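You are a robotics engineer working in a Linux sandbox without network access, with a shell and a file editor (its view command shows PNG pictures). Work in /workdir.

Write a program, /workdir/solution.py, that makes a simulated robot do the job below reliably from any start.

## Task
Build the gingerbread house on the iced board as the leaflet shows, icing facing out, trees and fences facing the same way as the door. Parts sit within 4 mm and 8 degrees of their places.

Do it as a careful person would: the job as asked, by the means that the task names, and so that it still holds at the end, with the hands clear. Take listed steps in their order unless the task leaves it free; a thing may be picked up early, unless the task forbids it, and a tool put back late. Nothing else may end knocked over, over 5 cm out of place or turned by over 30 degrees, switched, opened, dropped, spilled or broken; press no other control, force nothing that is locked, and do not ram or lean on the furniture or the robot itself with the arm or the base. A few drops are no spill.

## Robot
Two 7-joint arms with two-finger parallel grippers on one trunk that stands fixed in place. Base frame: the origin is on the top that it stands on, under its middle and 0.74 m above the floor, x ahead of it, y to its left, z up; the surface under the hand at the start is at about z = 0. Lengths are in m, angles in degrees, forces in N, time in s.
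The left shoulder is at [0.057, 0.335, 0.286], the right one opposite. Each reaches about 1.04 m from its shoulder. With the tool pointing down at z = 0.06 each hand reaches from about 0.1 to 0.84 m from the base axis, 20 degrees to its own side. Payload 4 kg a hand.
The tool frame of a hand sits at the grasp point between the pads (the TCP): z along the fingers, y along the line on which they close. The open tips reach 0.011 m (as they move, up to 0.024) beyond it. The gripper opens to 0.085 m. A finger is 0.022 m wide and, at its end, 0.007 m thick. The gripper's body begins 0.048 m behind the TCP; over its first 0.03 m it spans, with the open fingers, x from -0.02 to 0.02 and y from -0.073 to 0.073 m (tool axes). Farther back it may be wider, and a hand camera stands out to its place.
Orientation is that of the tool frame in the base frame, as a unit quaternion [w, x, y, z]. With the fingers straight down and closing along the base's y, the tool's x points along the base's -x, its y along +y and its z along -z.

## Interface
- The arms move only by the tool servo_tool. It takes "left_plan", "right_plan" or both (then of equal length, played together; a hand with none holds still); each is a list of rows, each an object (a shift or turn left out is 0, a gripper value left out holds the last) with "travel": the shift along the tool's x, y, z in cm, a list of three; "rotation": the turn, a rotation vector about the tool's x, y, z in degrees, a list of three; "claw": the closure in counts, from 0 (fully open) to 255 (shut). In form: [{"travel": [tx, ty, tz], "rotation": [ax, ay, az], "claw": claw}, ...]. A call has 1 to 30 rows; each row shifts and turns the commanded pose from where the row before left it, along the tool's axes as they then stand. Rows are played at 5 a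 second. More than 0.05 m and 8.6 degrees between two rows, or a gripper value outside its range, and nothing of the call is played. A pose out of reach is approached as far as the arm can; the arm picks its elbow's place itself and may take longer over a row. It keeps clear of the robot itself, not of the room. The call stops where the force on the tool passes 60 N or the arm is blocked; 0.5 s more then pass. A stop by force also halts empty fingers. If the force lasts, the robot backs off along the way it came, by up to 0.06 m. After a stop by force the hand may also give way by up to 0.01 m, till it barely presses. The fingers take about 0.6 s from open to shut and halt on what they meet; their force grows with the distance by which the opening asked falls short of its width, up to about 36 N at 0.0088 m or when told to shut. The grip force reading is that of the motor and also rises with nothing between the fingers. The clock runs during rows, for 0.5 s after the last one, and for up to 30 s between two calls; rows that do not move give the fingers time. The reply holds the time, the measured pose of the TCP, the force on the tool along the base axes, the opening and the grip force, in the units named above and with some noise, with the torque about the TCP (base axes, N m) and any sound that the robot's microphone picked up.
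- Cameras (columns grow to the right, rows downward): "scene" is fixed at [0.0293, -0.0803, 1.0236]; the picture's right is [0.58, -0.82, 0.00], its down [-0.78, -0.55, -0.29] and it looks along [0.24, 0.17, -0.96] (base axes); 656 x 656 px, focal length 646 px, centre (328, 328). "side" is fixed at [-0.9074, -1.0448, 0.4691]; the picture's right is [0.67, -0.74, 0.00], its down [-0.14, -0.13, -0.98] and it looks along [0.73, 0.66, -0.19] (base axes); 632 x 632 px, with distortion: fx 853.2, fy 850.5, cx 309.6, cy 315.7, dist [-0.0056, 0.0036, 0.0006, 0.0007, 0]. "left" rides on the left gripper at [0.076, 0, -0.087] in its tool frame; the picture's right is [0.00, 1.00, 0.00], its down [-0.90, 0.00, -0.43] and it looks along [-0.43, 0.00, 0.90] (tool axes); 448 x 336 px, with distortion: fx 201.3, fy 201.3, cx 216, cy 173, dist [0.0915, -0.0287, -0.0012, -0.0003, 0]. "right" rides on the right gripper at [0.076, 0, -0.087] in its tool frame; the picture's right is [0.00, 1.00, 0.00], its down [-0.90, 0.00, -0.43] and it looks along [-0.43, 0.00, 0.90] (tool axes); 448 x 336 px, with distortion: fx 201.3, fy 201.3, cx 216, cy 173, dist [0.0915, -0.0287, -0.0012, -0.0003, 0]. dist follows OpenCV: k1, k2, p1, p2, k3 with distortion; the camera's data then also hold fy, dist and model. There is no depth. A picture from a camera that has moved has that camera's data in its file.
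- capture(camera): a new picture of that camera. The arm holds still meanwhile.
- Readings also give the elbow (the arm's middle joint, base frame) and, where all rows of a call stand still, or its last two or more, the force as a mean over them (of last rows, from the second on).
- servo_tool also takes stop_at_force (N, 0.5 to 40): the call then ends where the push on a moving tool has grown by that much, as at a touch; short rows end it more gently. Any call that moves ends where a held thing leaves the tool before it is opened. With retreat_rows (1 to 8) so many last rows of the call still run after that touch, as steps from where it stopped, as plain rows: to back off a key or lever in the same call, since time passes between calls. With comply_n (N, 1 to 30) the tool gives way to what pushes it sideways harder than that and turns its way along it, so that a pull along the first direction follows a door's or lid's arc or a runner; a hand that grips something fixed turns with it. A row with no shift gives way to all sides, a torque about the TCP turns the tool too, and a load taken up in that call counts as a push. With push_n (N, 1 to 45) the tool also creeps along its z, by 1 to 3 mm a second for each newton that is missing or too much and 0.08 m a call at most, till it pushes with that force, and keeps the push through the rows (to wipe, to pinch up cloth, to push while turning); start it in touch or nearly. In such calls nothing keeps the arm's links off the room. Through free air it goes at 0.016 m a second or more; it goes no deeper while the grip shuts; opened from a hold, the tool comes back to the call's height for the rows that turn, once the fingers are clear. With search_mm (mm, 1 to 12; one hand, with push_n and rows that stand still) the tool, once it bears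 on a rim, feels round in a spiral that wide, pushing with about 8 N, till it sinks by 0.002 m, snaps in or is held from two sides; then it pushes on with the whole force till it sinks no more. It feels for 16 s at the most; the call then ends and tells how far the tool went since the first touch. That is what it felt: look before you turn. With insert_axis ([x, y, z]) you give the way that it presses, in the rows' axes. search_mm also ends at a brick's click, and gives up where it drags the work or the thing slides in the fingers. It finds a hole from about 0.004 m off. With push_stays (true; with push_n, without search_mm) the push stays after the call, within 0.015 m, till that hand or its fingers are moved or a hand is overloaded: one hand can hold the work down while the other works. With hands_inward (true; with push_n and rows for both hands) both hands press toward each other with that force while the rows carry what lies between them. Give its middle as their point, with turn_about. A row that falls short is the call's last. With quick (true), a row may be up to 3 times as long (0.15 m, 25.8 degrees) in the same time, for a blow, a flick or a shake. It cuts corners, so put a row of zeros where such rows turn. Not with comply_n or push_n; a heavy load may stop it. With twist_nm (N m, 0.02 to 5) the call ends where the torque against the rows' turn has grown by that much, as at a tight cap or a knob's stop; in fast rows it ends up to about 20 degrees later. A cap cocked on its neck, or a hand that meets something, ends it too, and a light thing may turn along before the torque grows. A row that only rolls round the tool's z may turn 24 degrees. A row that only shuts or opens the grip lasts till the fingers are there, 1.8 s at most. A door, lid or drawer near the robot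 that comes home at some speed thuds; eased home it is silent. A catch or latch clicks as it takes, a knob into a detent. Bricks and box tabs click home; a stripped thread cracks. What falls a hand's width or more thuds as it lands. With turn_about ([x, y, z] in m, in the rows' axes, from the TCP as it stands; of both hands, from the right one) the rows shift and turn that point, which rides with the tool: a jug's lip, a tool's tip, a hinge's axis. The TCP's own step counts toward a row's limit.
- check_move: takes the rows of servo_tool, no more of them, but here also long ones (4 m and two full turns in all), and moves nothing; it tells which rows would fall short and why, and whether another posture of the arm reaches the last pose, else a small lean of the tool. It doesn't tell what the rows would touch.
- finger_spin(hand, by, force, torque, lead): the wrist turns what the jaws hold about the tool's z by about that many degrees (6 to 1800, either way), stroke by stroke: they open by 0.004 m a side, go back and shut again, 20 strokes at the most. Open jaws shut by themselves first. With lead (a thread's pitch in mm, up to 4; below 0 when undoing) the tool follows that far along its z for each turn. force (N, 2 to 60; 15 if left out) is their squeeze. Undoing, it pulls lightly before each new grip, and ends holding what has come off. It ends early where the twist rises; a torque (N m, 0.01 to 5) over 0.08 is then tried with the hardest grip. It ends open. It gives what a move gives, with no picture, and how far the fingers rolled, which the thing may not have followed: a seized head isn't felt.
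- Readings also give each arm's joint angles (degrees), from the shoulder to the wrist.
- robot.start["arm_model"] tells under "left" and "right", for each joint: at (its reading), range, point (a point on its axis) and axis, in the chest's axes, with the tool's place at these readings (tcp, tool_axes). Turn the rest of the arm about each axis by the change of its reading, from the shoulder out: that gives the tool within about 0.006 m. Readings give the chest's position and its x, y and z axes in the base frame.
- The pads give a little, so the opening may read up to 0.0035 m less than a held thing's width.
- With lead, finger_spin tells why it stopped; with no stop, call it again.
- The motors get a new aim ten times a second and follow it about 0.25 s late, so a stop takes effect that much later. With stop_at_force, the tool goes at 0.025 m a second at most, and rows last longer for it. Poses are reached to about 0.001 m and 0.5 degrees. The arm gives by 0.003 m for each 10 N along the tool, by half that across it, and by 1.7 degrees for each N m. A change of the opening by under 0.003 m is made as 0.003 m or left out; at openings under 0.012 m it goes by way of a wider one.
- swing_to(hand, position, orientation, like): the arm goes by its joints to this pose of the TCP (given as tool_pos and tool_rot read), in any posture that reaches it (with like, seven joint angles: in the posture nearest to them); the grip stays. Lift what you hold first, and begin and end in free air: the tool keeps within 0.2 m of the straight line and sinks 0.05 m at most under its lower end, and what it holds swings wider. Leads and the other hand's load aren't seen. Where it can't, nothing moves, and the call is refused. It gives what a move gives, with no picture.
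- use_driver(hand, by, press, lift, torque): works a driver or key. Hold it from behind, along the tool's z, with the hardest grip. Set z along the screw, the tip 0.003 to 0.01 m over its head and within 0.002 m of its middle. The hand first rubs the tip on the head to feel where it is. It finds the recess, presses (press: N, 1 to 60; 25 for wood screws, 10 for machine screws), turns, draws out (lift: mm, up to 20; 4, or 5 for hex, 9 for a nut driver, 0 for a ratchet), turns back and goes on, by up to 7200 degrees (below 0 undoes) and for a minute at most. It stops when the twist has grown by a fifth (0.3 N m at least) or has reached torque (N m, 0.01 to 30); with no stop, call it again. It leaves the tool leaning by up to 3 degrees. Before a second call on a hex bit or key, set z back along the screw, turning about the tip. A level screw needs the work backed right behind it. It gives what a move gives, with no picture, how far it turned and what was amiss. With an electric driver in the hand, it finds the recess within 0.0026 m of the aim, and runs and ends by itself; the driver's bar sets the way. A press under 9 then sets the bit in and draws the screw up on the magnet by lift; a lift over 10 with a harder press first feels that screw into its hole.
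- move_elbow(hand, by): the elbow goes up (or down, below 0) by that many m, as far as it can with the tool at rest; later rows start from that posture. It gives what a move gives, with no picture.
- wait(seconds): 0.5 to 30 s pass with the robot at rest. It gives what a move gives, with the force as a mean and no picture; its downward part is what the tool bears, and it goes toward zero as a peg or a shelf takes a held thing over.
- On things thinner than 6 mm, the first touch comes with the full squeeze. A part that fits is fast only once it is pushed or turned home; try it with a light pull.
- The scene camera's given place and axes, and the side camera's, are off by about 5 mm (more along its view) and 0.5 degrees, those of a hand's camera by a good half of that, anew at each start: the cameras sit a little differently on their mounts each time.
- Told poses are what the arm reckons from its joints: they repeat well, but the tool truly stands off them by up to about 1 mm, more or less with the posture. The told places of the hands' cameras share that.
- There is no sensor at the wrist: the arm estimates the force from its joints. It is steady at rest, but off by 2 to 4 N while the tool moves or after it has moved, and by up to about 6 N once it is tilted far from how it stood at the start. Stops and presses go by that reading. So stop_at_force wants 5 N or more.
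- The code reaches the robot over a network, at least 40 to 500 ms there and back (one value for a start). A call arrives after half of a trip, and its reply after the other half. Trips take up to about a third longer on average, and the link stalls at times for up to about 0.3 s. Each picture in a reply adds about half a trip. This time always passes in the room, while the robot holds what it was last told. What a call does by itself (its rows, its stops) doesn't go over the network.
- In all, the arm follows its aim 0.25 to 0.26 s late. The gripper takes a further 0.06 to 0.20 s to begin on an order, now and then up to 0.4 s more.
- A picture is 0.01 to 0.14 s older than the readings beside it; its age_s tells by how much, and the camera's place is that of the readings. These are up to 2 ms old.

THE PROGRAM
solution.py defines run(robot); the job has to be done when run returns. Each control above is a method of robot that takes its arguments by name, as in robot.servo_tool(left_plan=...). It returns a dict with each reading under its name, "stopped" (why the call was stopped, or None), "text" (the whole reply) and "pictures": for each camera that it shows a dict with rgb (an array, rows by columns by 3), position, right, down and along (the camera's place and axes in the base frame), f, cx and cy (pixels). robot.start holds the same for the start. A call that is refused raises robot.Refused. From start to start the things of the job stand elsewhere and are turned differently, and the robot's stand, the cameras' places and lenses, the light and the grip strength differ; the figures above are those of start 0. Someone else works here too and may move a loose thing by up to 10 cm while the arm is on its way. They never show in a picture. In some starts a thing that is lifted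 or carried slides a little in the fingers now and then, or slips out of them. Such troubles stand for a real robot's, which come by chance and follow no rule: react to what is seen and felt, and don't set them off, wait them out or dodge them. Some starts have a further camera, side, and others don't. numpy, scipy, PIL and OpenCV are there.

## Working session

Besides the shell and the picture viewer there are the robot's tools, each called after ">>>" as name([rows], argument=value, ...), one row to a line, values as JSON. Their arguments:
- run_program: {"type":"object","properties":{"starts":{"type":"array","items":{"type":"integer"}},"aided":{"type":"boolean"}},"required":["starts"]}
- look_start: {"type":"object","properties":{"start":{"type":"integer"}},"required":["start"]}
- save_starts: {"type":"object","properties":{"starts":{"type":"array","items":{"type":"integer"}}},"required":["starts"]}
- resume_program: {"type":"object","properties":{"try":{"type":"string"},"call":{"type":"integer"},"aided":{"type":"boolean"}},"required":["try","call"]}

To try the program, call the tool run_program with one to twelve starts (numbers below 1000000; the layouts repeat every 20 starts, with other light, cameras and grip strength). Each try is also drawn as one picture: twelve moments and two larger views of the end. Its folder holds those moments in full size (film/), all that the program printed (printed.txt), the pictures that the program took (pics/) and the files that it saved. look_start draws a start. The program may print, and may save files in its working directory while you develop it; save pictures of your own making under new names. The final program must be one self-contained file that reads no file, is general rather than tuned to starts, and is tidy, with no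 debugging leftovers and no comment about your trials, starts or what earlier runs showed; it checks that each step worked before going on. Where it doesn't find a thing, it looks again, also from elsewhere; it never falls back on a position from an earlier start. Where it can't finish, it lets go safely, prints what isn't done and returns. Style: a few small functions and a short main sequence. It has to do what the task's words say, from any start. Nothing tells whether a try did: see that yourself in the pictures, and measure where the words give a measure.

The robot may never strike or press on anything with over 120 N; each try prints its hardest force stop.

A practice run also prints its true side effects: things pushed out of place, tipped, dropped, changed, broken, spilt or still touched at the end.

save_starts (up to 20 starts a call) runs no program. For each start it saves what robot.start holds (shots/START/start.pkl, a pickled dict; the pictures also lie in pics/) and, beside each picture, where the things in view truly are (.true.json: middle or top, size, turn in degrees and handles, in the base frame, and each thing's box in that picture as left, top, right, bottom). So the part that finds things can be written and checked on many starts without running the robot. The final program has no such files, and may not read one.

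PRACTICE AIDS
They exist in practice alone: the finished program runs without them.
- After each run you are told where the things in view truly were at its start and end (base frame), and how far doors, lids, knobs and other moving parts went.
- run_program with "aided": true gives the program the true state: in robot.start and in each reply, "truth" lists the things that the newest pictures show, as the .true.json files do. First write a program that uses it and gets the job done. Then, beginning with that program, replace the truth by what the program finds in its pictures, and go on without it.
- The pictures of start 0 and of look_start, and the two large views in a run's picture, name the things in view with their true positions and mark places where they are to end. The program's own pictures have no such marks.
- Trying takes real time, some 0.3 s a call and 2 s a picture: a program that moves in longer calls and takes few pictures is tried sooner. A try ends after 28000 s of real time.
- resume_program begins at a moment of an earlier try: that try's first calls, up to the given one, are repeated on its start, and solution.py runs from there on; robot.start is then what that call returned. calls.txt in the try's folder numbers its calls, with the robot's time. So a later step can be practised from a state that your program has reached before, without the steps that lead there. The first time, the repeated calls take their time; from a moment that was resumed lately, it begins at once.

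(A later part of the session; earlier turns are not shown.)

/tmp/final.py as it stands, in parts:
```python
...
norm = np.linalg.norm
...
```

View /workdir/runs/051_start110/film.png

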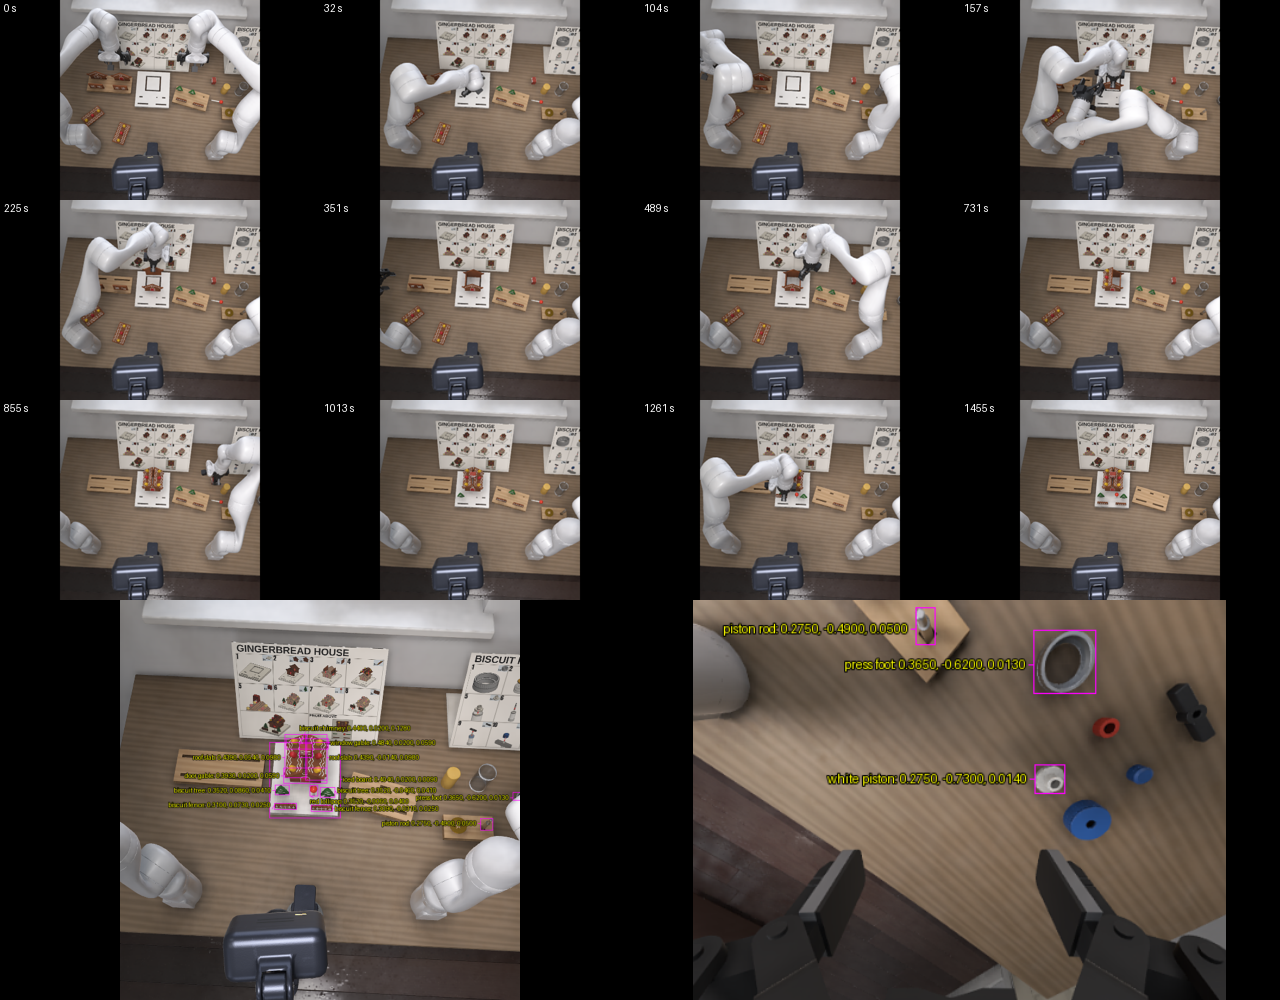

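```bash
mkdir -p /workdir/dev/ends; cd /workdir/dev; cat > chk.py <<'E'
import re,sys,numpy as np
SE={'door gable':[(0,-10,59,0)],'window gable':[(0,80,59,180)],'gingerbread wall':[(41.5,35,38,90),(-41.5,35,38,-90)],
'biscuit tree':[(66,-52,41,0),(-66,-52,41,0)],'biscuit fence':[(52,-94,25,0),(-52,-94,25,0)],'red lollipop':[(26,-52,40,None)],
'roof slab':[(34.5,35,98,'h'),(-34.5,35,98,'h')],'biscuit chimney':[(0,35,128,'h')]}
for line in open(sys.argv[1]):
    if not line.strip(): continue
    tag,rest=line.split(' ',1)
    it=[(n.strip(),np.array(eval(p))*1000,float(t)) for n,p,t in re.findall(r'([a-z ]+) middle (\[.*?\]), turned (-?[\d.]+)',rest)]
    _,b,bt=[i for i in it if i[0]=='iced board'][0]
    a=np.radians(bt);R=np.array([[np.cos(a),-np.sin(a)],[np.sin(a),np.cos(a)]])
    out=[]
    for n,p,t in it:
        if n not in SE: continue
        q=np.r_[R.T@(p[:2]-b[:2]),p[2]]
        s=min(SE[n],key=lambda s:np.linalg.norm(q-s[:3]))
        d=np.linalg.norm(q-np.array(s[:3],float))
        e=0 if s[3] is None else ((t-bt+90)%180-90 if s[3]=='h' else (t-bt-s[3]+180)%360-180)
        out.append((d,abs(e),n))
    print(tag,len(out),'pieces; worst %.1f mm (%s), worst %.0f deg'%(max(out)[0],max(out)[2],max(o[1] for o in out)))
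E
cat > ends/051.txt <<'E'
110 iced board middle [0.404, 0.02, 0.009], turned -90.0 degrees; door gable middle [0.393, 0.02, 0.059], turned -90.0 degrees; window gable middle [0.484, 0.02, 0.059], turned 90.0 degrees; gingerbread wall middle [0.438, -0.022, 0.038], turned 0.0 degrees; biscuit tree middle [0.352, 0.086, 0.041], turned -90.0 degrees; biscuit fence middle [0.31, 0.073, 0.025], turned -90.0 degrees; gingerbread wall middle [0.439, 0.062, 0.038], turned -180.0 degrees; biscuit tree middle [0.352, -0.046, 0.041], turned -90.0 degrees; biscuit fence middle [0.309, -0.031, 0.025], turned -90.0 degrees; red lollipop middle [0.352, -0.006, 0.04], turned 59.0 degrees; roof slab middle [0.439, -0.014, 0.098], turned -90.0 degrees; roof slab middle [0.439, 0.054, 0.098], turned -90.0 degrees; biscuit chimney middle [0.44, 0.02, 0.128], turned 90.0
100 iced board middle [0.346, 0.009, 0.009], turned -92.0 degrees; door gable middle [0.336, 0.01, 0.059], turned -93.0 degrees; window gable middle [0.427, 0.005, 0.059], turned 88.0 degrees; gingerbread wall middle [0.38, -0.034, 0.038], turned -2.0 degrees; biscuit tree middle [0.297, 0.077, 0.041], turned -92.0 degrees; biscuit fence middle [0.255, 0.065, 0.025], turned -92.0 degrees; gingerbread wall middle [0.384, 0.049, 0.038], turned 178.0 degrees; biscuit tree middle [0.292, -0.054, 0.041], turned -92.0 degrees; biscuit fence middle [0.25, -0.038, 0.025], turned -92.0 degrees; red lollipop middle [0.294, -0.014, 0.04], turned 57.0 degrees; roof slab middle [0.381, -0.027, 0.098], turned -93.0 degrees; roof slab middle [0.383, 0.042, 0.098], turned 87.0 degrees; biscuit chimney middle [0.383, 0.008, 0.128], turned -93.0
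102 iced board middle [0.228, -0.132, 0.009], turned -97.0 degrees; door gable middle [0.218, -0.13, 0.059], turned -97.0 degrees; window gable middle [0.308, -0.142, 0.059], turned 83.0 degrees; gingerbread wall middle [0.257, -0.178, 0.038], turned -7.0 degrees; biscuit tree middle [0.184, -0.06, 0.041], turned -97.0 degrees; biscuit fence middle [0.141, -0.068, 0.025], turned -98.0 degrees; gingerbread wall middle [0.268, -0.095, 0.038], turned 173.0 degrees; biscuit tree middle [0.168, -0.191, 0.041], turned -97.0 degrees; biscuit fence middle [0.128, -0.171, 0.025], turned -97.0 degrees; red lollipop middle [0.173, -0.151, 0.04], turned 49.0 degrees; roof slab middle [0.258, -0.17, 0.098], turned 82.0 degrees; roof slab middle [0.267, -0.102, 0.098], turned -98.0 degrees; biscuit chimney middle [0.263, -0.136, 0.128], turned 82.0
104 iced board middle [0.391, -0.034, 0.009], turned -85.0 degrees; door gable middle [0.381, -0.035, 0.059], turned -85.0 degrees; window gable middle [0.471, -0.028, 0.059], turned 95.0 degrees; gingerbread wall middle [0.43, -0.072, 0.038], turned 5.0 degrees; biscuit tree middle [0.334, 0.026, 0.041], turned -85.0 degrees; biscuit fence middle [0.293, 0.009, 0.025], turned -85.0 degrees; gingerbread wall middle [0.423, 0.01, 0.038], turned -175.0 degrees; biscuit tree middle [0.346, -0.105, 0.041], turned -85.0 degrees; biscuit fence middle [0.303, -0.094, 0.025], turned -85.0 degrees; red lollipop middle [0.342, -0.065, 0.04], turned 62.0 degrees; roof slab middle [0.43, -0.066, 0.098], turned -85.0 degrees; roof slab middle [0.422, 0.003, 0.098], turned 95.0 degrees; biscuit chimney middle [0.427, -0.031, 0.128], turned 95.0
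106 iced board middle [0.4, -0.019, 0.009], turned -88.0 degrees; door gable middle [0.39, -0.019, 0.059], turned -88.0 degrees; window gable middle [0.481, -0.017, 0.059], turned 92.0 degrees; gingerbread wall middle [0.437, -0.06, 0.038], turned 2.0 degrees; biscuit tree middle [0.347, 0.045, 0.041], turned -88.0 degrees; biscuit fence middle [0.305, 0.03, 0.025], turned -88.0 degrees; gingerbread wall middle [0.434, 0.023, 0.038], turned -178.0 degrees; biscuit tree middle [0.35, -0.086, 0.041], turned -88.0 degrees; biscuit fence middle [0.308, -0.074, 0.025], turned -88.0 degrees; red lollipop middle [0.35, -0.047, 0.04], turned 63.0 degrees; roof slab middle [0.437, -0.052, 0.098], turned -89.0 degrees; roof slab middle [0.434, 0.016, 0.098], turned -89.0 degrees; biscuit chimney middle [0.435, -0.018, 0.128], turned 91.0
108 iced board middle [0.362, -0.119, 0.009], turned -89.0 degrees; door gable middle [0.352, -0.119, 0.059], turned -89.0 degrees; window gable middle [0.442, -0.118, 0.059], turned 91.0 degrees; gingerbread wall middle [0.397, -0.16, 0.038], turned 1.0 degrees; biscuit tree middle [0.309, -0.054, 0.041], turned -89.0 degrees; biscuit fence middle [0.266, -0.069, 0.025], turned -89.0 degrees; gingerbread wall middle [0.397, -0.077, 0.038], turned -179.0 degrees; biscuit tree middle [0.311, -0.187, 0.041], turned -89.0 degrees; biscuit fence middle [0.27, -0.173, 0.025], turned -89.0 degrees; red lollipop middle [0.311, -0.147, 0.04], turned 78.0 degrees; roof slab middle [0.399, -0.153, 0.098], turned 91.0 degrees; roof slab middle [0.396, -0.084, 0.098], turned 91.0 degrees; biscuit chimney middle [0.396, -0.118, 0.128], turned 91.0
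E
python chk.py ends/051.txt
```

```text
110 12 pieces; worst 1.4 mm (biscuit fence), worst 0 deg
100 12 pieces; worst 2.0 mm (biscuit chimney), worst 1 deg
102 12 pieces; worst 1.2 mm (biscuit fence), worst 1 deg
104 12 pieces; worst 1.3 mm (biscuit tree), worst 0 deg
106 12 pieces; worst 1.3 mm (window gable), worst 1 deg
108 12 pieces; worst 1.4 mm (roof slab), worst 0 deg
```

>>> run_program(starts=[109,111,113,115,116,117,118,119])

```text
start 109: the program ran to its end; ended at 1307 s after 642 calls; force stops 0; side effects: none; picture: runs/052_start109/film.png
truly, at the start (base frame, m): iced board middle [0.387, -0.13, 0.009], turned -91.0 degrees; door gable middle [0.483, 0.085, 0.059], turned -89.0 degrees; window gable middle [0.479, 0.225, 0.059], turned -89.0 degrees; gingerbread wall middle [0.419, 0.224, 0.038], turned -89.0 degrees; biscuit tree middle [0.472, -0.303, 0.041], turned -91.0 degrees; biscuit fence middle [0.412, -0.33, 0.025], turned -91.0 degrees; gingerbread wall middle [0.423, 0.084, 0.038], turned -89.0 degrees; biscuit tree middle [0.472, -0.379, 0.041], turned -91.0 degrees; biscuit fence middle [0.411, -0.43, 0.025], turned -91.0 degrees; red lollipop middle [0.196, -0.16, 0.008], turned -175.0 degrees; roof slab middle [0.183, 0.214, 0.012], turned 135.0 degrees; roof slab middle [0.244, 0.025, 0.012], turned -83.0 degrees; biscuit chimney middle [0.128, -0.181, 0.019], turned 90.0 degrees; biscuit rack middle [0.451, 0.154, 0.009], turned -89.0 degrees; gingerbread leaflet middle [0.629, -0.13, 0.133], turned -90.0 degrees; biscuit rack middle [0.441, -0.38, 0.009], turned -91.0 degrees
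truly, at the end (base frame, m): iced board middle [0.387, -0.13, 0.009], turned -91.0 degrees; door gable middle [0.376, -0.129, 0.059], turned -91.0 degrees; window gable middle [0.467, -0.131, 0.059], turned 89.0 degrees; gingerbread wall middle [0.421, -0.172, 0.038], turned -1.0 degrees; biscuit tree middle [0.335, -0.064, 0.041], turned -91.0 degrees; biscuit fence middle [0.293, -0.077, 0.025], turned -90.0 degrees; gingerbread wall middle [0.421, -0.089, 0.038], turned 179.0 degrees; biscuit tree middle [0.334, -0.195, 0.041], turned -91.0 degrees; biscuit fence middle [0.293, -0.181, 0.025], turned -90.0 degrees; red lollipop middle [0.335, -0.155, 0.04], turned 43.0 degrees; roof slab middle [0.422, -0.165, 0.098], turned -91.0 degrees; roof slab middle [0.422, -0.096, 0.098], turned -91.0 degrees; biscuit chimney middle [0.422, -0.13, 0.128], turned 89.0 degrees; piston rod middle [0.275, -0.64, 0.05], turned -90.0 degrees; star disc middle [0.275, -0.568, 0.033], turned -90.0 degrees; parts holder middle [0.275, -0.6, 0.016], turned -90.0 degrees
The house is built.

start 111: the program ran to its end; ended at 1424 s after 762 calls; force stops 0; side effects: none; picture: runs/052_start111/film.png
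truly, at the start (base frame, m): iced board middle [0.335, 0.025, 0.009], turned -94.0 degrees; door gable middle [0.446, 0.223, 0.059], turned -99.0 degrees; window gable middle [0.468, 0.362, 0.059], turned -99.0 degrees; gingerbread wall middle [0.409, 0.371, 0.038], turned -99.0 degrees; biscuit tree middle [0.329, -0.149, 0.041], turned -87.0 degrees; biscuit fence middle [0.271, -0.181, 0.025], turned -87.0 degrees; gingerbread wall middle [0.387, 0.233, 0.038], turned -99.0 degrees; biscuit tree middle [0.333, -0.225, 0.041], turned -87.0 degrees; biscuit fence middle [0.277, -0.281, 0.025], turned -87.0 degrees; red lollipop middle [0.421, -0.211, 0.008], turned -136.0 degrees; roof slab middle [0.26, 0.366, 0.012], turned 78.0 degrees; roof slab middle [0.238, 0.244, 0.012], turned -113.0 degrees; biscuit chimney middle [0.103, -0.048, 0.019], turned -30.0 degrees; gingerbread leaflet middle [0.616, 0.04, 0.133], turned -91.0 degrees; biscuit rack middle [0.304, -0.229, 0.009], turned -87.0 degrees; biscuit rack middle [0.428, 0.297, 0.009], turned -99.0 degrees
truly, at the end (base frame, m): iced board middle [0.335, 0.025, 0.009], turned -94.0 degrees; door gable middle [0.325, 0.026, 0.059], turned -93.0 degrees; window gable middle [0.415, 0.019, 0.059], turned 86.0 degrees; gingerbread wall middle [0.367, -0.019, 0.038], turned -4.0 degrees; biscuit tree middle [0.287, 0.094, 0.041], turned -94.0 degrees; biscuit fence middle [0.244, 0.083, 0.025], turned -94.0 degrees; gingerbread wall middle [0.372, 0.064, 0.038], turned 176.0 degrees; biscuit tree middle [0.278, -0.038, 0.041], turned -94.0 degrees; biscuit fence middle [0.237, -0.021, 0.025], turned -94.0 degrees; red lollipop middle [0.281, 0.002, 0.04], turned 57.0 degrees; roof slab middle [0.367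, -0.012, 0.098], turned -94.0 degrees; roof slab middle [0.372, 0.057, 0.098], turned -94.0 degrees; biscuit chimney middle [0.37, 0.022, 0.128], turned -94.0 degrees; piston rod middle [0.275, -0.49, 0.05], turned -90.0 degrees; white piston middle [0.275, -0.73, 0.014], turned -90.0 degrees; press foot middle [0.365, -0.62, 0.013], turned -90.0 degrees
The house is built.

start 113: the program ran to its end; ended at 1424 s after 710 calls; force stops 0; side effects: none; picture: runs/052_start113/film.png
truly, at the start (base frame, m): iced board middle [0.333, -0.031, 0.009], turned -85.0 degrees; door gable middle [0.474, 0.164, 0.059], turned -95.0 degrees; window gable middle [0.485, 0.304, 0.059], turned -95.0 degrees; gingerbread wall middle [0.425, 0.309, 0.038], turned -95.0 degrees; biscuit tree middle [0.432, -0.224, 0.041], turned -83.0 degrees; biscuit fence middle [0.376, -0.259, 0.025], turned -83.0 degrees; gingerbread wall middle [0.414, 0.169, 0.038], turned -95.0 degrees; biscuit tree middle [0.442, -0.299, 0.041], turned -83.0 degrees; biscuit fence middle [0.389, -0.358, 0.025], turned -83.0 degrees; red lollipop middle [0.175, -0.178, 0.008], turned -103.0 degrees; roof slab middle [0.301, 0.328, 0.012], turned 115.0 degrees; roof slab middle [0.274, 0.176, 0.012], turned -111.0 degrees; biscuit chimney middle [0.21, -0.35, 0.019], turned 93.0 degrees; biscuit rack middle [0.412, -0.305, 0.009], turned -83.0 degrees; chilled dough log middle [0.415, -0.45, 0.04], turned -90.0 degrees; gingerbread leaflet middle [0.629, -0.03, 0.133], turned -90.0 degrees
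truly, at the end (base frame, m): iced board middle [0.333, -0.031, 0.009], turned -85.0 degrees; door gable middle [0.323, -0.032, 0.059], turned -85.0 degrees; window gable middle [0.413, -0.024, 0.059], turned 95.0 degrees; gingerbread wall middle [0.372, -0.069, 0.038], turned 5.0 degrees; biscuit tree middle [0.276, 0.03, 0.041], turned -85.0 degrees; biscuit fence middle [0.235, 0.013, 0.025], turned -85.0 degrees; gingerbread wall middle [0.365, 0.014, 0.038], turned -175.0 degrees; biscuit tree middle [0.287, -0.101, 0.041], turned -85.0 degrees; biscuit fence middle [0.244, -0.09, 0.025], turned -85.0 degrees; red lollipop middle [0.284, -0.061, 0.04], turned 49.0 degrees; roof slab middle [0.371, -0.062, 0.098], turned -85.0 degrees; roof slab middle [0.365, 0.006, 0.098], turned -85.0 degrees; biscuit chimney middle [0.367, -0.028, 0.128], turned 95.0 degrees; piston rod middle [0.275, -0.54, 0.05], turned -90.0 degrees; star disc middle [0.275, -0.468, 0.033], turned -90.0 degrees; parts holder middle [0.275, -0.5, 0.016], turned -90.0 degrees
right roof slab: the roof slab is not where it was
The house is built.

start 115: the program ran to its end; ended at 528 s after 125 calls; force stops 0; side effects: none; picture: runs/052_start115/film.png
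truly, at the start (base frame, m): iced board middle [0.336, -0.081, 0.009], turned -84.0 degrees; door gable middle [0.413, 0.135, 0.059], turned -88.0 degrees; window gable middle [0.408, 0.275, 0.059], turned -88.0 degrees; gingerbread wall middle [0.348, 0.273, 0.038], turned -88.0 degrees; biscuit tree middle [0.363, -0.258, 0.041], turned -86.0 degrees; biscuit fence middle [0.305, -0.29, 0.025], turned -86.0 degrees; gingerbread wall middle [0.353, 0.133, 0.038], turned -88.0 degrees; biscuit tree middle [0.368, -0.333, 0.041], turned -86.0 degrees; biscuit fence middle [0.312, -0.39, 0.025], turned -86.0 degrees; red lollipop middle [0.406, -0.283, 0.008], turned -153.0 degrees; roof slab middle [0.17, 0.221, 0.012], turned -142.0 degrees; roof slab middle [0.149, 0.101, 0.012], turned -95.0 degrees; biscuit chimney middle [0.188, -0.312, 0.019], turned 147.0 degrees; gingerbread leaflet middle [0.579, -0.08, 0.133], turned -90.0 degrees; biscuit rack middle [0.38, 0.204, 0.009], turned -88.0 degrees; chilled dough log middle [0.365, -0.5, 0.04], turned -90.0 degrees
truly, at the end (base frame, m): iced board middle [0.336, -0.081, 0.009], turned -84.0 degrees; door gable middle [0.413, 0.135, 0.059], turned -88.0 degrees; window gable middle [0.408, 0.275, 0.059], turned -88.0 degrees; gingerbread wall middle [0.348, 0.273, 0.038], turned -88.0 degrees; biscuit tree middle [0.363, -0.258, 0.041], turned -86.0 degrees; biscuit fence middle [0.305, -0.29, 0.025], turned -86.0 degrees; gingerbread wall middle [0.353, 0.133, 0.038], turned -88.0 degrees; biscuit tree middle [0.368, -0.333, 0.041], turned -86.0 degrees; biscuit fence middle [0.312, -0.39, 0.025], turned -86.0 degrees; red lollipop middle [0.406, -0.283, 0.008], turned -153.0 degrees; roof slab middle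 [0.17, 0.221, 0.012], turned -142.0 degrees; roof slab middle [0.149, 0.101, 0.012], turned -95.0 degrees; biscuit chimney middle [0.188, -0.312, 0.019], turned 147.0 degrees; chilled dough log middle [0.365, -0.5, 0.04], turned -90.0 degrees; biscuit rack middle [0.338, -0.338, 0.009], turned -86.0 degrees; clear barrel middle [0.365, -0.59, 0.05], turned -90.0 degrees
door gable: no hand can get a close look
door gable: no hand can get a close look
door gable: no hand can get a close look
door gable: no hand can get a close look
door gable: no hand can get a close look
door gable: no hand can get a close look
Not done: door gable, window gable, left wall, right wall, left roof slab, right roof slab, chimney, left tree, right tree, lollipop, left fence, right fence

start 116: the program ran to its end; ended at 1683 s after 752 calls; force stops 0; side effects: none; picture: runs/052_start116/film.png
truly, at the start (base frame, m): iced board middle [0.39, -0.044, 0.009], turned -91.0 degrees; door gable middle [0.454, 0.166, 0.059], turned -92.0 degrees; window gable middle [0.459, 0.305, 0.059], turned -92.0 degrees; gingerbread wall middle [0.4, 0.308, 0.038], turned -92.0 degrees; biscuit tree middle [0.467, -0.194, 0.041], turned -90.0 degrees; biscuit fence middle [0.407, -0.222, 0.025], turned -90.0 degrees; gingerbread wall middle [0.394, 0.168, 0.038], turned -92.0 degrees; biscuit tree middle [0.467, -0.27, 0.041], turned -90.0 degrees; biscuit fence middle [0.406, -0.322, 0.025], turned -90.0 degrees; red lollipop middle [0.314, -0.324, 0.008], turned -138.0 degrees; roof slab middle [0.254, 0.315, 0.012], turned -149.0 degrees; roof slab middle [0.216, 0.149, 0.012], turned -78.0 degrees; biscuit chimney middle [0.195, -0.222, 0.019], turned -53.0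 degrees; biscuit rack middle [0.427, 0.237, 0.009], turned -92.0 degrees; biscuit rack middle [0.437, -0.272, 0.009], turned -90.0 degrees; gingerbread leaflet middle [0.627, -0.051, 0.133], turned -89.0 degrees
truly, at the end (base frame, m): iced board middle [0.39, -0.044, 0.009], turned -91.0 degrees; door gable middle [0.38, -0.044, 0.059], turned -91.0 degrees; window gable middle [0.47, -0.047, 0.059], turned 89.0 degrees; gingerbread wall middle [0.424, -0.087, 0.038], turned -1.0 degrees; biscuit tree middle [0.34, 0.023, 0.041], turned -91.0 degrees; biscuit fence middle [0.407, -0.222, 0.025], turned -90.0 degrees; gingerbread wall middle [0.426, -0.003, 0.038], turned 179.0 degrees; biscuit tree middle [0.337, -0.109, 0.041], turned -91.0 degrees; biscuit fence middle [0.406, -0.322, 0.025], turned -90.0 degrees; red lollipop middle [0.313, -0.088, 0.026], turned 170.0 degrees; roof slab middle [0.425, -0.079, 0.098], turned -92.0 degrees; roof slab middle [0.426, -0.011, 0.098], turned -92.0 degrees; biscuit chimney middle [0.425, -0.045, 0.128], turned -92.0 degrees; piston rod middle [0.275, -0.54, 0.05], turned -90.0 degrees; star disc middle [0.275, -0.468, 0.033], turned -90.0 degrees; parts holder middle [0.275, -0.5, 0.016], turned -90.0 degrees
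lollipop: the left arm was stopped: stopped (left hand): the held thing left the tool; the commanded pose is now the measured one
lollipop: no lollipop is to be found
lollipop: no hand can take the lollipop
lollipop: no hand can take the lollipop
lollipop: no hand can take the lollipop
lollipop: no hand can take the lollipop
Not done: lollipop, left fence, right fence

start 117: the program ran to its end; ended at 1403 s after 712 calls; force stops 0; side effects: none; picture: runs/052_start117/film.png
truly, at the start (base frame, m): iced board middle [0.361, -0.039, 0.009], turned 90.0 degrees; door gable middle [0.436, 0.171, 0.059], turned -95.0 degrees; window gable middle [0.447, 0.311, 0.059], turned -95.0 degrees; gingerbread wall middle [0.388, 0.316, 0.038], turned -95.0 degrees; biscuit tree middle [0.336, -0.202, 0.041], turned -87.0 degrees; biscuit fence middle [0.278, -0.233, 0.025], turned -87.0 degrees; gingerbread wall middle [0.376, 0.176, 0.038], turned -95.0 degrees; biscuit tree middle [0.34, -0.278, 0.041], turned -87.0 degrees; biscuit fence middle [0.283, -0.333, 0.025], turned -87.0 degrees; red lollipop middle [0.186, -0.069, 0.008], turned -96.0 degrees; roof slab middle [0.252, 0.349, 0.012], turned -40.0 degrees; roof slab middle [0.145, 0.097, 0.012], turned 172.0 degrees; biscuit chimney middle [0.423, -0.343, 0.019], turned 70.0 degrees; chilled dough log middle [0.415, -0.45, 0.04], turned -90.0 degrees; biscuit rack middle [0.412, 0.243, 0.009], turned -95.0 degrees; biscuit rack middle [0.31, -0.282, 0.009], turned -87.0 degrees
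truly, at the end (base frame, m): iced board middle [0.361, -0.04, 0.009], turned 89.0 degrees; door gable middle [0.371, -0.04, 0.059], turned 89.0 degrees; window gable middle [0.28, -0.038, 0.059], turned -91.0 degrees; gingerbread wall middle [0.327, 0.002, 0.038], turned 180.0 degrees; biscuit tree middle [0.412, -0.106, 0.041], turned 90.0 degrees; biscuit fence middle [0.454, -0.093, 0.025], turned 90.0 degrees; gingerbread wall middle [0.325, -0.081, 0.038], turned 0.0 degrees; biscuit tree middle [0.414, 0.026, 0.041], turned 89.0 degrees; biscuit fence middle [0.456, 0.011, 0.025], turned 89.0 degrees; red lollipop middle [0.413, -0.014, 0.04], turned -119.0 degrees; roof slab middle [0.327, -0.005, 0.098], turned -91.0 degrees; roof slab middle [0.326, -0.073, 0.098], turned 89.0 degrees; biscuit chimney middle [0.326, -0.039, 0.128], turned 89.0 degrees; piston rod middle [0.275, -0.54, 0.05], turned -90.0 degrees; star disc middle [0.275, -0.468, 0.033], turned -90.0 degrees; parts holder middle [0.275, -0.5, 0.016], turned -90.0 degrees
The house is built.

start 118: the program ran to its end; ended at 1239 s after 631 calls; force stops 0; side effects: none; picture: runs/052_start118/film.png
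truly, at the start (base frame, m): iced board middle [0.39, -0.131, 0.009], turned -98.0 degrees; door gable middle [0.46, 0.107, 0.059], turned -95.0 degrees; window gable middle [0.472, 0.247, 0.059], turned -95.0 degrees; gingerbread wall middle [0.412, 0.252, 0.038], turned -95.0 degrees; biscuit tree middle [0.448, -0.32, 0.041], turned -90.0 degrees; biscuit fence middle [0.388, -0.348, 0.025], turned -90.0 degrees; gingerbread wall middle [0.4, 0.113, 0.038], turned -95.0 degrees; biscuit tree middle [0.448, -0.396, 0.041], turned -90.0 degrees; biscuit fence middle [0.388, -0.448, 0.025], turned -90.0 degrees; red lollipop middle [0.291, -0.36, 0.008], turned 130.0 degrees; roof slab middle [0.175, 0.224, 0.012], turned 179.0 degrees; roof slab middle [0.158, -0.003, 0.012], turned -127.0 degrees; biscuit chimney middle [0.177, -0.314, 0.019], turned 47.0 degrees; biscuit rack middle [0.436, 0.18, 0.009], turned -95.0 degrees; gingerbread leaflet middle [0.63, -0.116, 0.133], turned -89.0 degrees; biscuit rack middle [0.418, -0.398, 0.009], turned -90.0 degrees
truly, at the end (base frame, m): iced board middle [0.39, -0.131, 0.009], turned -98.0 degrees; door gable middle [0.38, -0.129, 0.059], turned -98.0 degrees; window gable middle [0.469, -0.143, 0.059], turned 82.0 degrees; gingerbread wall middle [0.419, -0.177, 0.038], turned -8.0 degrees; biscuit tree middle [0.347, -0.059, 0.041], turned -98.0 degrees; biscuit fence middle [0.304, -0.066, 0.025], turned -98.0 degrees; gingerbread wall middle [0.43, -0.095, 0.038], turned 172.0 degrees; biscuit tree middle [0.329, -0.189, 0.041], turned -98.0 degrees; biscuit fence middle [0.289, -0.17, 0.025], turned -98.0 degrees; red lollipop middle [0.334, -0.15, 0.04], turned 51.0 degrees; roof slab middle [0.42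, -0.17, 0.098], turned -99.0 degrees; roof slab middle [0.429, -0.102, 0.098], turned -99.0 degrees; biscuit chimney middle [0.425, -0.136, 0.128], turned 81.0 degrees; piston rod middle [0.275, -0.64, 0.05], turned -90.0 degrees; star disc middle [0.275, -0.568, 0.033], turned -90.0 degrees; parts holder middle [0.275, -0.6, 0.016], turned -90.0 degrees
The house is built.

start 119: the program ran to its end; ended at 1427 s after 676 calls; force stops 0; side effects: none; picture: runs/052_start119/film.png
truly, at the start (base frame, m): iced board middle [0.399, -0.038, 0.009], turned -89.0 degrees; door gable middle [0.455, 0.176, 0.059], turned -98.0 degrees; window gable middle [0.474, 0.315, 0.059], turned -98.0 degrees; gingerbread wall middle [0.415, 0.323, 0.038], turned -98.0 degrees; biscuit tree middle [0.415, -0.182, 0.041], turned -90.0 degrees; biscuit fence middle [0.355, -0.21, 0.025], turned -90.0 degrees; gingerbread wall middle [0.395, 0.185, 0.038], turned -98.0 degrees; biscuit tree middle [0.415, -0.258, 0.041], turned -90.0 degrees; biscuit fence middle [0.355, -0.31, 0.025], turned -90.0 degrees; red lollipop middle [0.236, -0.383, 0.008], turned 136.0 degrees; roof slab middle [0.28, 0.329, 0.012], turned 100.0 degrees; roof slab middle [0.274, 0.128, 0.012], turned -71.0 degrees; biscuit chimney middle [0.17, -0.195, 0.019], turned -98.0 degrees; biscuit rack middle [0.435, 0.25, 0.009], turned -98.0 degrees; gingerbread leaflet middle [0.629, -0.03, 0.133], turned -90.0 degrees; biscuit rack middle [0.385, -0.26, 0.009], turned -90.0 degrees
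truly, at the end (base frame, m): iced board middle [0.399, -0.038, 0.009], turned -89.0 degrees; door gable middle [0.389, -0.038, 0.059], turned -89.0 degrees; window gable middle [0.479, -0.037, 0.059], turned 91.0 degrees; gingerbread wall middle [0.435, -0.079, 0.038], turned 1.0 degrees; biscuit tree middle [0.346, 0.027, 0.041], turned -89.0 degrees; biscuit fence middle [0.304, 0.013, 0.025], turned -89.0 degrees; gingerbread wall middle [0.433, 0.004, 0.038], turned -179.0 degrees; biscuit tree middle [0.348, -0.105, 0.041], turned -89.0 degrees; biscuit fence middle [0.306, -0.092, 0.025], turned -89.0 degrees; red lollipop middle [0.348, -0.065, 0.04], turned 75.0 degrees; roof slab middle [0.435, -0.072, 0.098], turned 90.0 degrees; roof slab middle [0.434, -0.003, 0.098], turned -90.0 degrees; biscuit chimney middle [0.433, -0.038, 0.128], turned -90.0 degrees; piston rod middle [0.275, -0.54, 0.05], turned -90.0 degrees; star disc middle [0.275, -0.468, 0.033], turned -90.0 degrees; parts holder middle [0.275, -0.5, 0.016], turned -90.0 degrees
The house is built.
```

```bash
cd /workdir; cat dev/p4_site.py
```

```text
# ---------------------------------------------------------------- finding things

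KIT = {GABLE: 2, SLAB: 2, WALL: 2, FENCE: 2, TREE: 2, CHIMNEY: 1, LOLLIPOP: 1}


def play_in_hand(load):
    """How far a load may be from where it is thought to be: it slides and pivots between the pads, but hardly else."""
    across = abs(load.pose[1, :3]) > 0.9
    if load.shape is LOLLIPOP:
        return spread(np.where(across, 0.6, 1.5), 2)
    return spread(np.where(across, 0.6, 3), np.where(across, 6, 0.1 if load.shape.flat else 0.5))


def fit_resting(shots, part, guess, bodies):
    """Fit a piece that keeps its height and its tilt."""
    axes = abs(guess[:3, :3].T)
    sigma = spread(axes @ [4, 4, 0.4], axes @ [0.2, 0.2, 5])
    return fit(shots, part, guess, sigma, bodies, floor=part.flat * 0.021)


def find_stick(overlay, lollipop, bodies):
    """The lollipop turned about its ball to where its stick is: faint on the board, but white, which a slot is not."""
    ball, stick, found = carry(lollipop.pose, LOLLIPOP.ball), np.outer(np.linspace(6, 40, 9) * MM, UP), []
    for a in range(0, 360, 10):
        match = fit_resting(overlay.shots, LOLLIPOP, shift(*ball) @ turn("z", a) @ shift(*-ball) @ lollipop.pose, bodies)
        found.append(Body(LOLLIPOP, match.pose, match.share * overlay.whiteness(carry(match.pose, stick))))
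    return max(found, key=lambda piece: piece.share)


def overlap(first, second):
    points = carry(inv(first.pose) @ second.pose, second.shape.filling(3 * MM))
    return first.shape.distance(points).min() < MM


class Site:
    """The robot's arms and cameras, and the room as far as they have seen it."""

    def __init__(self, robot):
        self.robot, self.room, self.camera = robot, Room(), Camera(spread(8, 0.6))
        self.arms = [Arm(robot, side, self.room) for side in ("left", "right")]
        self.arms[0].other, self.arms[1].other = self.arms[::-1]
        self.surveyed = self.up_to_date = False

    def overview(self):
        data = self.robot.capture(camera="scene")["pictures"]["scene"]
        shot = Shot(data, self.camera, [], np.concatenate([arm.bulk() for arm in self.arms]) * [1, 1, 1, 1.15])
        keep(shot, "scene")  # DEV
        return shot

    def find_board(self, shots, sigma):
        """The board's pose. Each picture judges the guesses by itself, as the cameras may not yet agree."""
        guesses = Overlay(shots).search(BOARD, shift(z=0.018), 4) + [body.pose for body in [self.room.board] if body]
        found, built = Match(), self.room.built
        for guess in guesses:
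            views = [fit([shot], BOARD, guess, sigma, built) for shot in shots]
            found = max(found, Match(guess, sum(v.met for v in views), sum(v.due for v in views)), key=lambda m: m.evidence)
        if found.met:
            found.pose = fit(shots, BOARD, found.pose, sigma, built, reaches=(9, 6, 4, 3, 2, 2)).pose
        return found

    def get_bearings(self, offset):
        """Draw the hands back, and find the board and the leaflet behind it well enough to move about."""
        scene = [self.overview()]
        for arm in self.arms:
            if offset:
                arm.go_to_any([shift(0.3 + offset, 0.55 * arm.stand[0, 1] + offset, 0.29) @ DOWN])
            else:
                arm.move(frame(arm.tool[:3, :3], (min(arm.tool[0, 3], 0.36), arm.tool[1, 3], 0.29)))
        hands = [arm.look() for arm in self.arms]
        for arm in self.arms:
            arm.park()
        scene.append(self.overview())
        for shots in (scene, hands):
            found = self.find_board(shots, spread(9, [0.5, 0.5, 5]))
            say("board", found)  # DEV
            if found.share > 0.7:
                break
        else:
            raise Trouble("the board is not to be seen")
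        board = self.room.board = Body(BOARD, found.pose)
        far_edge = carry(board.pose, BOARD.skin)[:, 0].max()
        behind = (TABLE[..., 0] > far_edge + 0.04) & (abs(TABLE[..., 1] - board.middle[1]) < 0.35)
        guesses = Overlay(shots, [board]).search(LEAFLET, np.eye(4), 5, 0, np.arange(-16, 17, 2), behind)
        found = best_fit(shots, LEAFLET, guesses, spread([9, 9, 2], [0.5, 0.5, 5]), [board])
        say("leaflet", found)  # DEV
        if found.share < 0.3:
            raise Trouble("the leaflet is not to be seen")
        self.room.fixed[1:] = Body(LEAFLET, found.pose), Body(WINDOW_WALL, found.pose)
        self.room.unseen = Body(UNSEEN, found.pose)
        return shots

    def tour(self, offset):
        """Pictures of the board from close by, and of the table on both sides of it."""
        near, wide = [], []
        for arm, side in zip(self.arms, (1, -1)):
            arm.clear_the_way()
            near += [arm.view(self.room.board.pose[:3, 3], 0.24, -side * heading, tilt)
                     for heading, tilt in ((90, 32), (45, 10), (-15, 32))]
            wide += [arm.view((x + offset, side * (y + offset), 0), 0.33, 0, 12)
                     for x, y in ((0.17, 0.12), (0.38, 0.22), (0.38, 0.45), (0.17, 0.45))]
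        self.arms[1].park()
        return [shot for shot in near if shot], [shot for shot in wide if shot]

    def first_survey(self, offset):
        """Find the board, true the cameras up against it, and find the pieces."""
        first, room = self.get_bearings(offset), self.room
        near, wide = self.tour(offset)
        found = self.find_board(near, spread([9, 9, 1], [0.1, 0.1, 5]))
        say("board", found, len(near), len(wide))  # DEV
        if found.share < 0.7:
            raise Trouble("the board is not to be seen")
        if first[0].camera is self.camera:
            correction = found.pose @ inv(room.board.pose)
            self.camera.mount = inv(first[0].told) @ correction @ first[0].told
            for body in room.fixed[1:] + [room.unseen]:
                body.pose = correction @ body.pose
        shots = first + near + wide
        room.board.pose = calibrate(shots, found.pose)
        balance_white(shots, room.board.pose)
        say("board", show(room.board.pose), [show(c.mount) for c in (self.camera, self.arms[0].camera, self.arms[1].camera)])  # DEV
        self.take_stock(shots[1:])
        self.surveyed = True

    def survey(self, offset):
        """Look everywhere again, as things are not where they were."""
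        room = self.room
        room.clutter = None
        near, wide = self.tour(offset)
        shots = [self.overview()] + near + wide
        found = self.find_board(shots, spread([9, 9, 0.3], [0.05, 0.05, 5]))
        say("board", found)  # DEV
        if found.share < 0.5:
            raise Trouble("the board is not to be seen")
        room.move_board(found.pose)
        self.take_stock(shots)

    def candidates(self, overlay, part, count, former):
        """Bodies that may be the loose pieces of a kind, the likeliest first.

        Once work has begun, one may have fallen on the board or a rack.
        """
        shots, pieces = overlay.shots, self.room.pieces()
        guesses = overlay.search(part, part.rest, count + 5, part.flat * 0.02) + [p.pose for p in former if p.shape is part]
        fits = [(fit_resting(shots, part, T, pieces), 1.0) for T in guesses]
        if self.surveyed and not part.flat:
            guesses = [T for z in (0.018, 0.009) for T in overlay.search(part, shift(z=z) @ part.rest, count + 5)]
            fits += [(fit(shots, part, T, spread(4, 6), pieces), 0.8) for T in guesses]
        found = sorted((Body(part, match.pose, trust * match.share) for match, trust in fits), key=lambda piece: -piece.share)
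        return [find_stick(overlay, best, pieces) for best in found[:1]] if self.surveyed and part is LOLLIPOP else found

    def take_stock(self, shots):
        """Find the pieces that are still loose, and whatever else stands on the table."""
        room = self.room
        overlay, former, room.loose = Overlay(shots, room.fixed[:2] + room.built), room.loose, []
        for part, count in KIT.items():
            count -= sum(piece.shape is part for piece in room.built)
            if part is LOLLIPOP:
                overlay = Overlay(shots, room.fixed[:2] + room.pieces())
            for piece in self.candidates(overlay, part, count, former) if count else []:
                if count and piece.share > 0.45 and not any(overlap(piece, other) for other in room.pieces()):
                    room.loose.append(piece)
                    count -= 1
                    say("  found", part.name, show(piece.pose), "%.2f" % piece.share, error(self, piece))  # DEV
            if count: say("  MISSING", part.name)  # DEV
        room.clutter = cKDTree(Overlay(shots, room.fixed[:2] + [room.board] + room.pieces()).clutter())

    def refit(self, piece, shot, trust):
        """Make sure that a loose piece is still in its place, and correct its pose by this picture as far as trusted."""
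        found = fit_resting([shot], piece.shape, piece.pose, self.room.pieces(piece))
        distance, angle = apart(piece.pose @ shift(*piece.shape.middle), found.pose @ shift(*piece.shape.middle))
        say("  refit", piece.shape.name, show(inv(piece.pose) @ found.pose), "%d/%d" % (found.met, found.due), error(self, Body(piece.shape, found.pose)))  # DEV
        if found.share < 0.52 * piece.share or distance > 9 * MM or angle > 12:
            raise Trouble(f"the {piece.shape.name} is not where it was")
        piece.pose = piece.pose @ motion(twist_of(inv(piece.pose) @ found.pose) * trust)

    def close_view(self, target, *direction):
        for arm in sorted(self.arms, key=lambda arm: norm(arm.stand[0, :2] - target[:2])):
            shot = arm.clear_the_way() and arm.view(target, *direction)
            if shot:
                return shot
        raise Trouble("no hand can get a close look")

    def shows_door(self, piece):
        """Look at the faces of a flat piece, and turn its pose so that the icing is toward -y; tells whether it has a door."""
        for way in np.sign(piece.pose[0, 1]) * np.array([1, -1]):
            heading = np.degrees(np.arctan2(way * piece.pose[1, 1], way * piece.pose[0, 1]))
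            shot = self.close_view(piece.middle, 0.24, heading, 42, (15, -15, 40, -40), (1, 0.7))
            self.refit(piece, shot, [0.5, 0, 0, 0, 0, 0])
            front, icing, red = face_colours(shot, piece, self.room.pieces(piece))
            say("  face", front, "icing %.2f red %.2f" % (icing, red))  # DEV
            if icing > 0.1:
                piece.pose = piece.pose @ turn("z", 0 if front else 180)
                return red > 0.5
        raise Trouble(f"the icing of the {piece.shape.name} is not to be seen")

    def true_up(self, shots, bodies):
        """True pictures up against the board, whose place is taken as the first of them has it."""
        room = self.room
        level, free = spread([4, 4, 0.2], [0.03, 0.03, 2]), spread(2, 0.25)
        board = fit(shots, BOARD, room.board.pose, level, bodies, slack=spread(1, 0.2)).pose
        board = fit(shots[:1], BOARD, board, level / 2, bodies, (4, 2, 1.5)).pose
        views = [fit([shot], BOARD, board, free, bodies, slack=np.zeros(6)) for shot in shots]
        say("  board", show(inv(room.board.pose) @ board), [("%d/%d" % (v.met, v.due), show(inv(board) @ v.pose)) for v in views])  # DEV
        if sum(view.met - 0.4 * view.due for view in views) < 0:
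            raise Trouble("the board is not where it was")
        room.move_board(board)
        for shot, view in zip(shots, views):
            shot.nudge = inv(shot.pose) @ board @ inv(view.pose) @ shot.pose
        return shots

    def regard(self, worker, piece, sigma):
        """The pose of a piece on or over the board, measured against the board."""
        room, part, guess = self.room, piece.shape, piece.pose
        shots = self.true_up([worker.look(), worker.other.look()], room.pieces(piece) + [piece])
        found = fit(shots, part, guess, sigma, room.pieces(piece), floor=room.icing)
        if found.met < 0.7 * found.due - 3:
            slid = [guess @ shift(*part.middle) @ shift(x, 0, z) @ turn("y", a) @ shift(*-part.middle)
                    for x in (0, -0.007, 0.007) for z in (0, -0.007, 0.006, 0.012) for a in (0, -14, 14)]
            other = best_fit(shots, part, slid, sigma, room.pieces(piece), floor=room.icing)
            say("  slid?", "%d/%d" % (found.met, found.due), "%d/%d" % (other.met, other.due), show(inv(guess) @ other.pose))  # DEV
            if other.share > 0.65 and other.evidence > found.evidence + 12:
                found = other
        note_fit(shots, part, guess, found.pose, room)  # DEV
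        say("  regard", part.name, show(inv(guess) @ found.pose), "%d/%d" % (found.met, found.due), error(self, Body(part, found.pose)))  # DEV
        if found.met < 0.4 * found.due - 6:
            raise Trouble(f"the {part.name} is not to be seen where it should be")
        return found.pose

    def look_over(self):
        """Measure the built pieces anew from three sides; tells which of them are not to be seen."""
        room, unseen = self.room, []
        house, heading = carry(room.board.pose, (0, 0, 0.03)), np.degrees(np.arctan2(*room.board.pose[1::-1, 0]))
        shots = [self.close_view(house + 0.03 * np.cos(np.radians(a)) * -room.board.pose[:3, 0], 0.25, heading + a, 35)
                 for a in (0, 90, 180)]
        self.true_up(shots, room.pieces())
        for piece in room.built:
            leans = [piece.pose @ turn("x", a) for a in ((0, -4, 4) if piece.shape.flat else (0,))]
            found = best_fit(shots, piece.shape, leans, spread(1.5, [3, 1, 1]), room.pieces(piece), floor=room.icing)
            note_fit(shots, piece.shape, piece.pose, found.pose, room)  # DEV
            say("  over", piece.shape.name, show(inv(piece.pose) @ found.pose), "%d/%d" % (found.met, found.due), error(self, Body(piece.shape, found.pose)))  # DEV
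            if found.evidence > 10 and piece.shape is not WALL:
                piece.pose = found.pose
            elif found.met < 0.35 * found.due - 6:
                unseen.append(piece)
        return unseen
```

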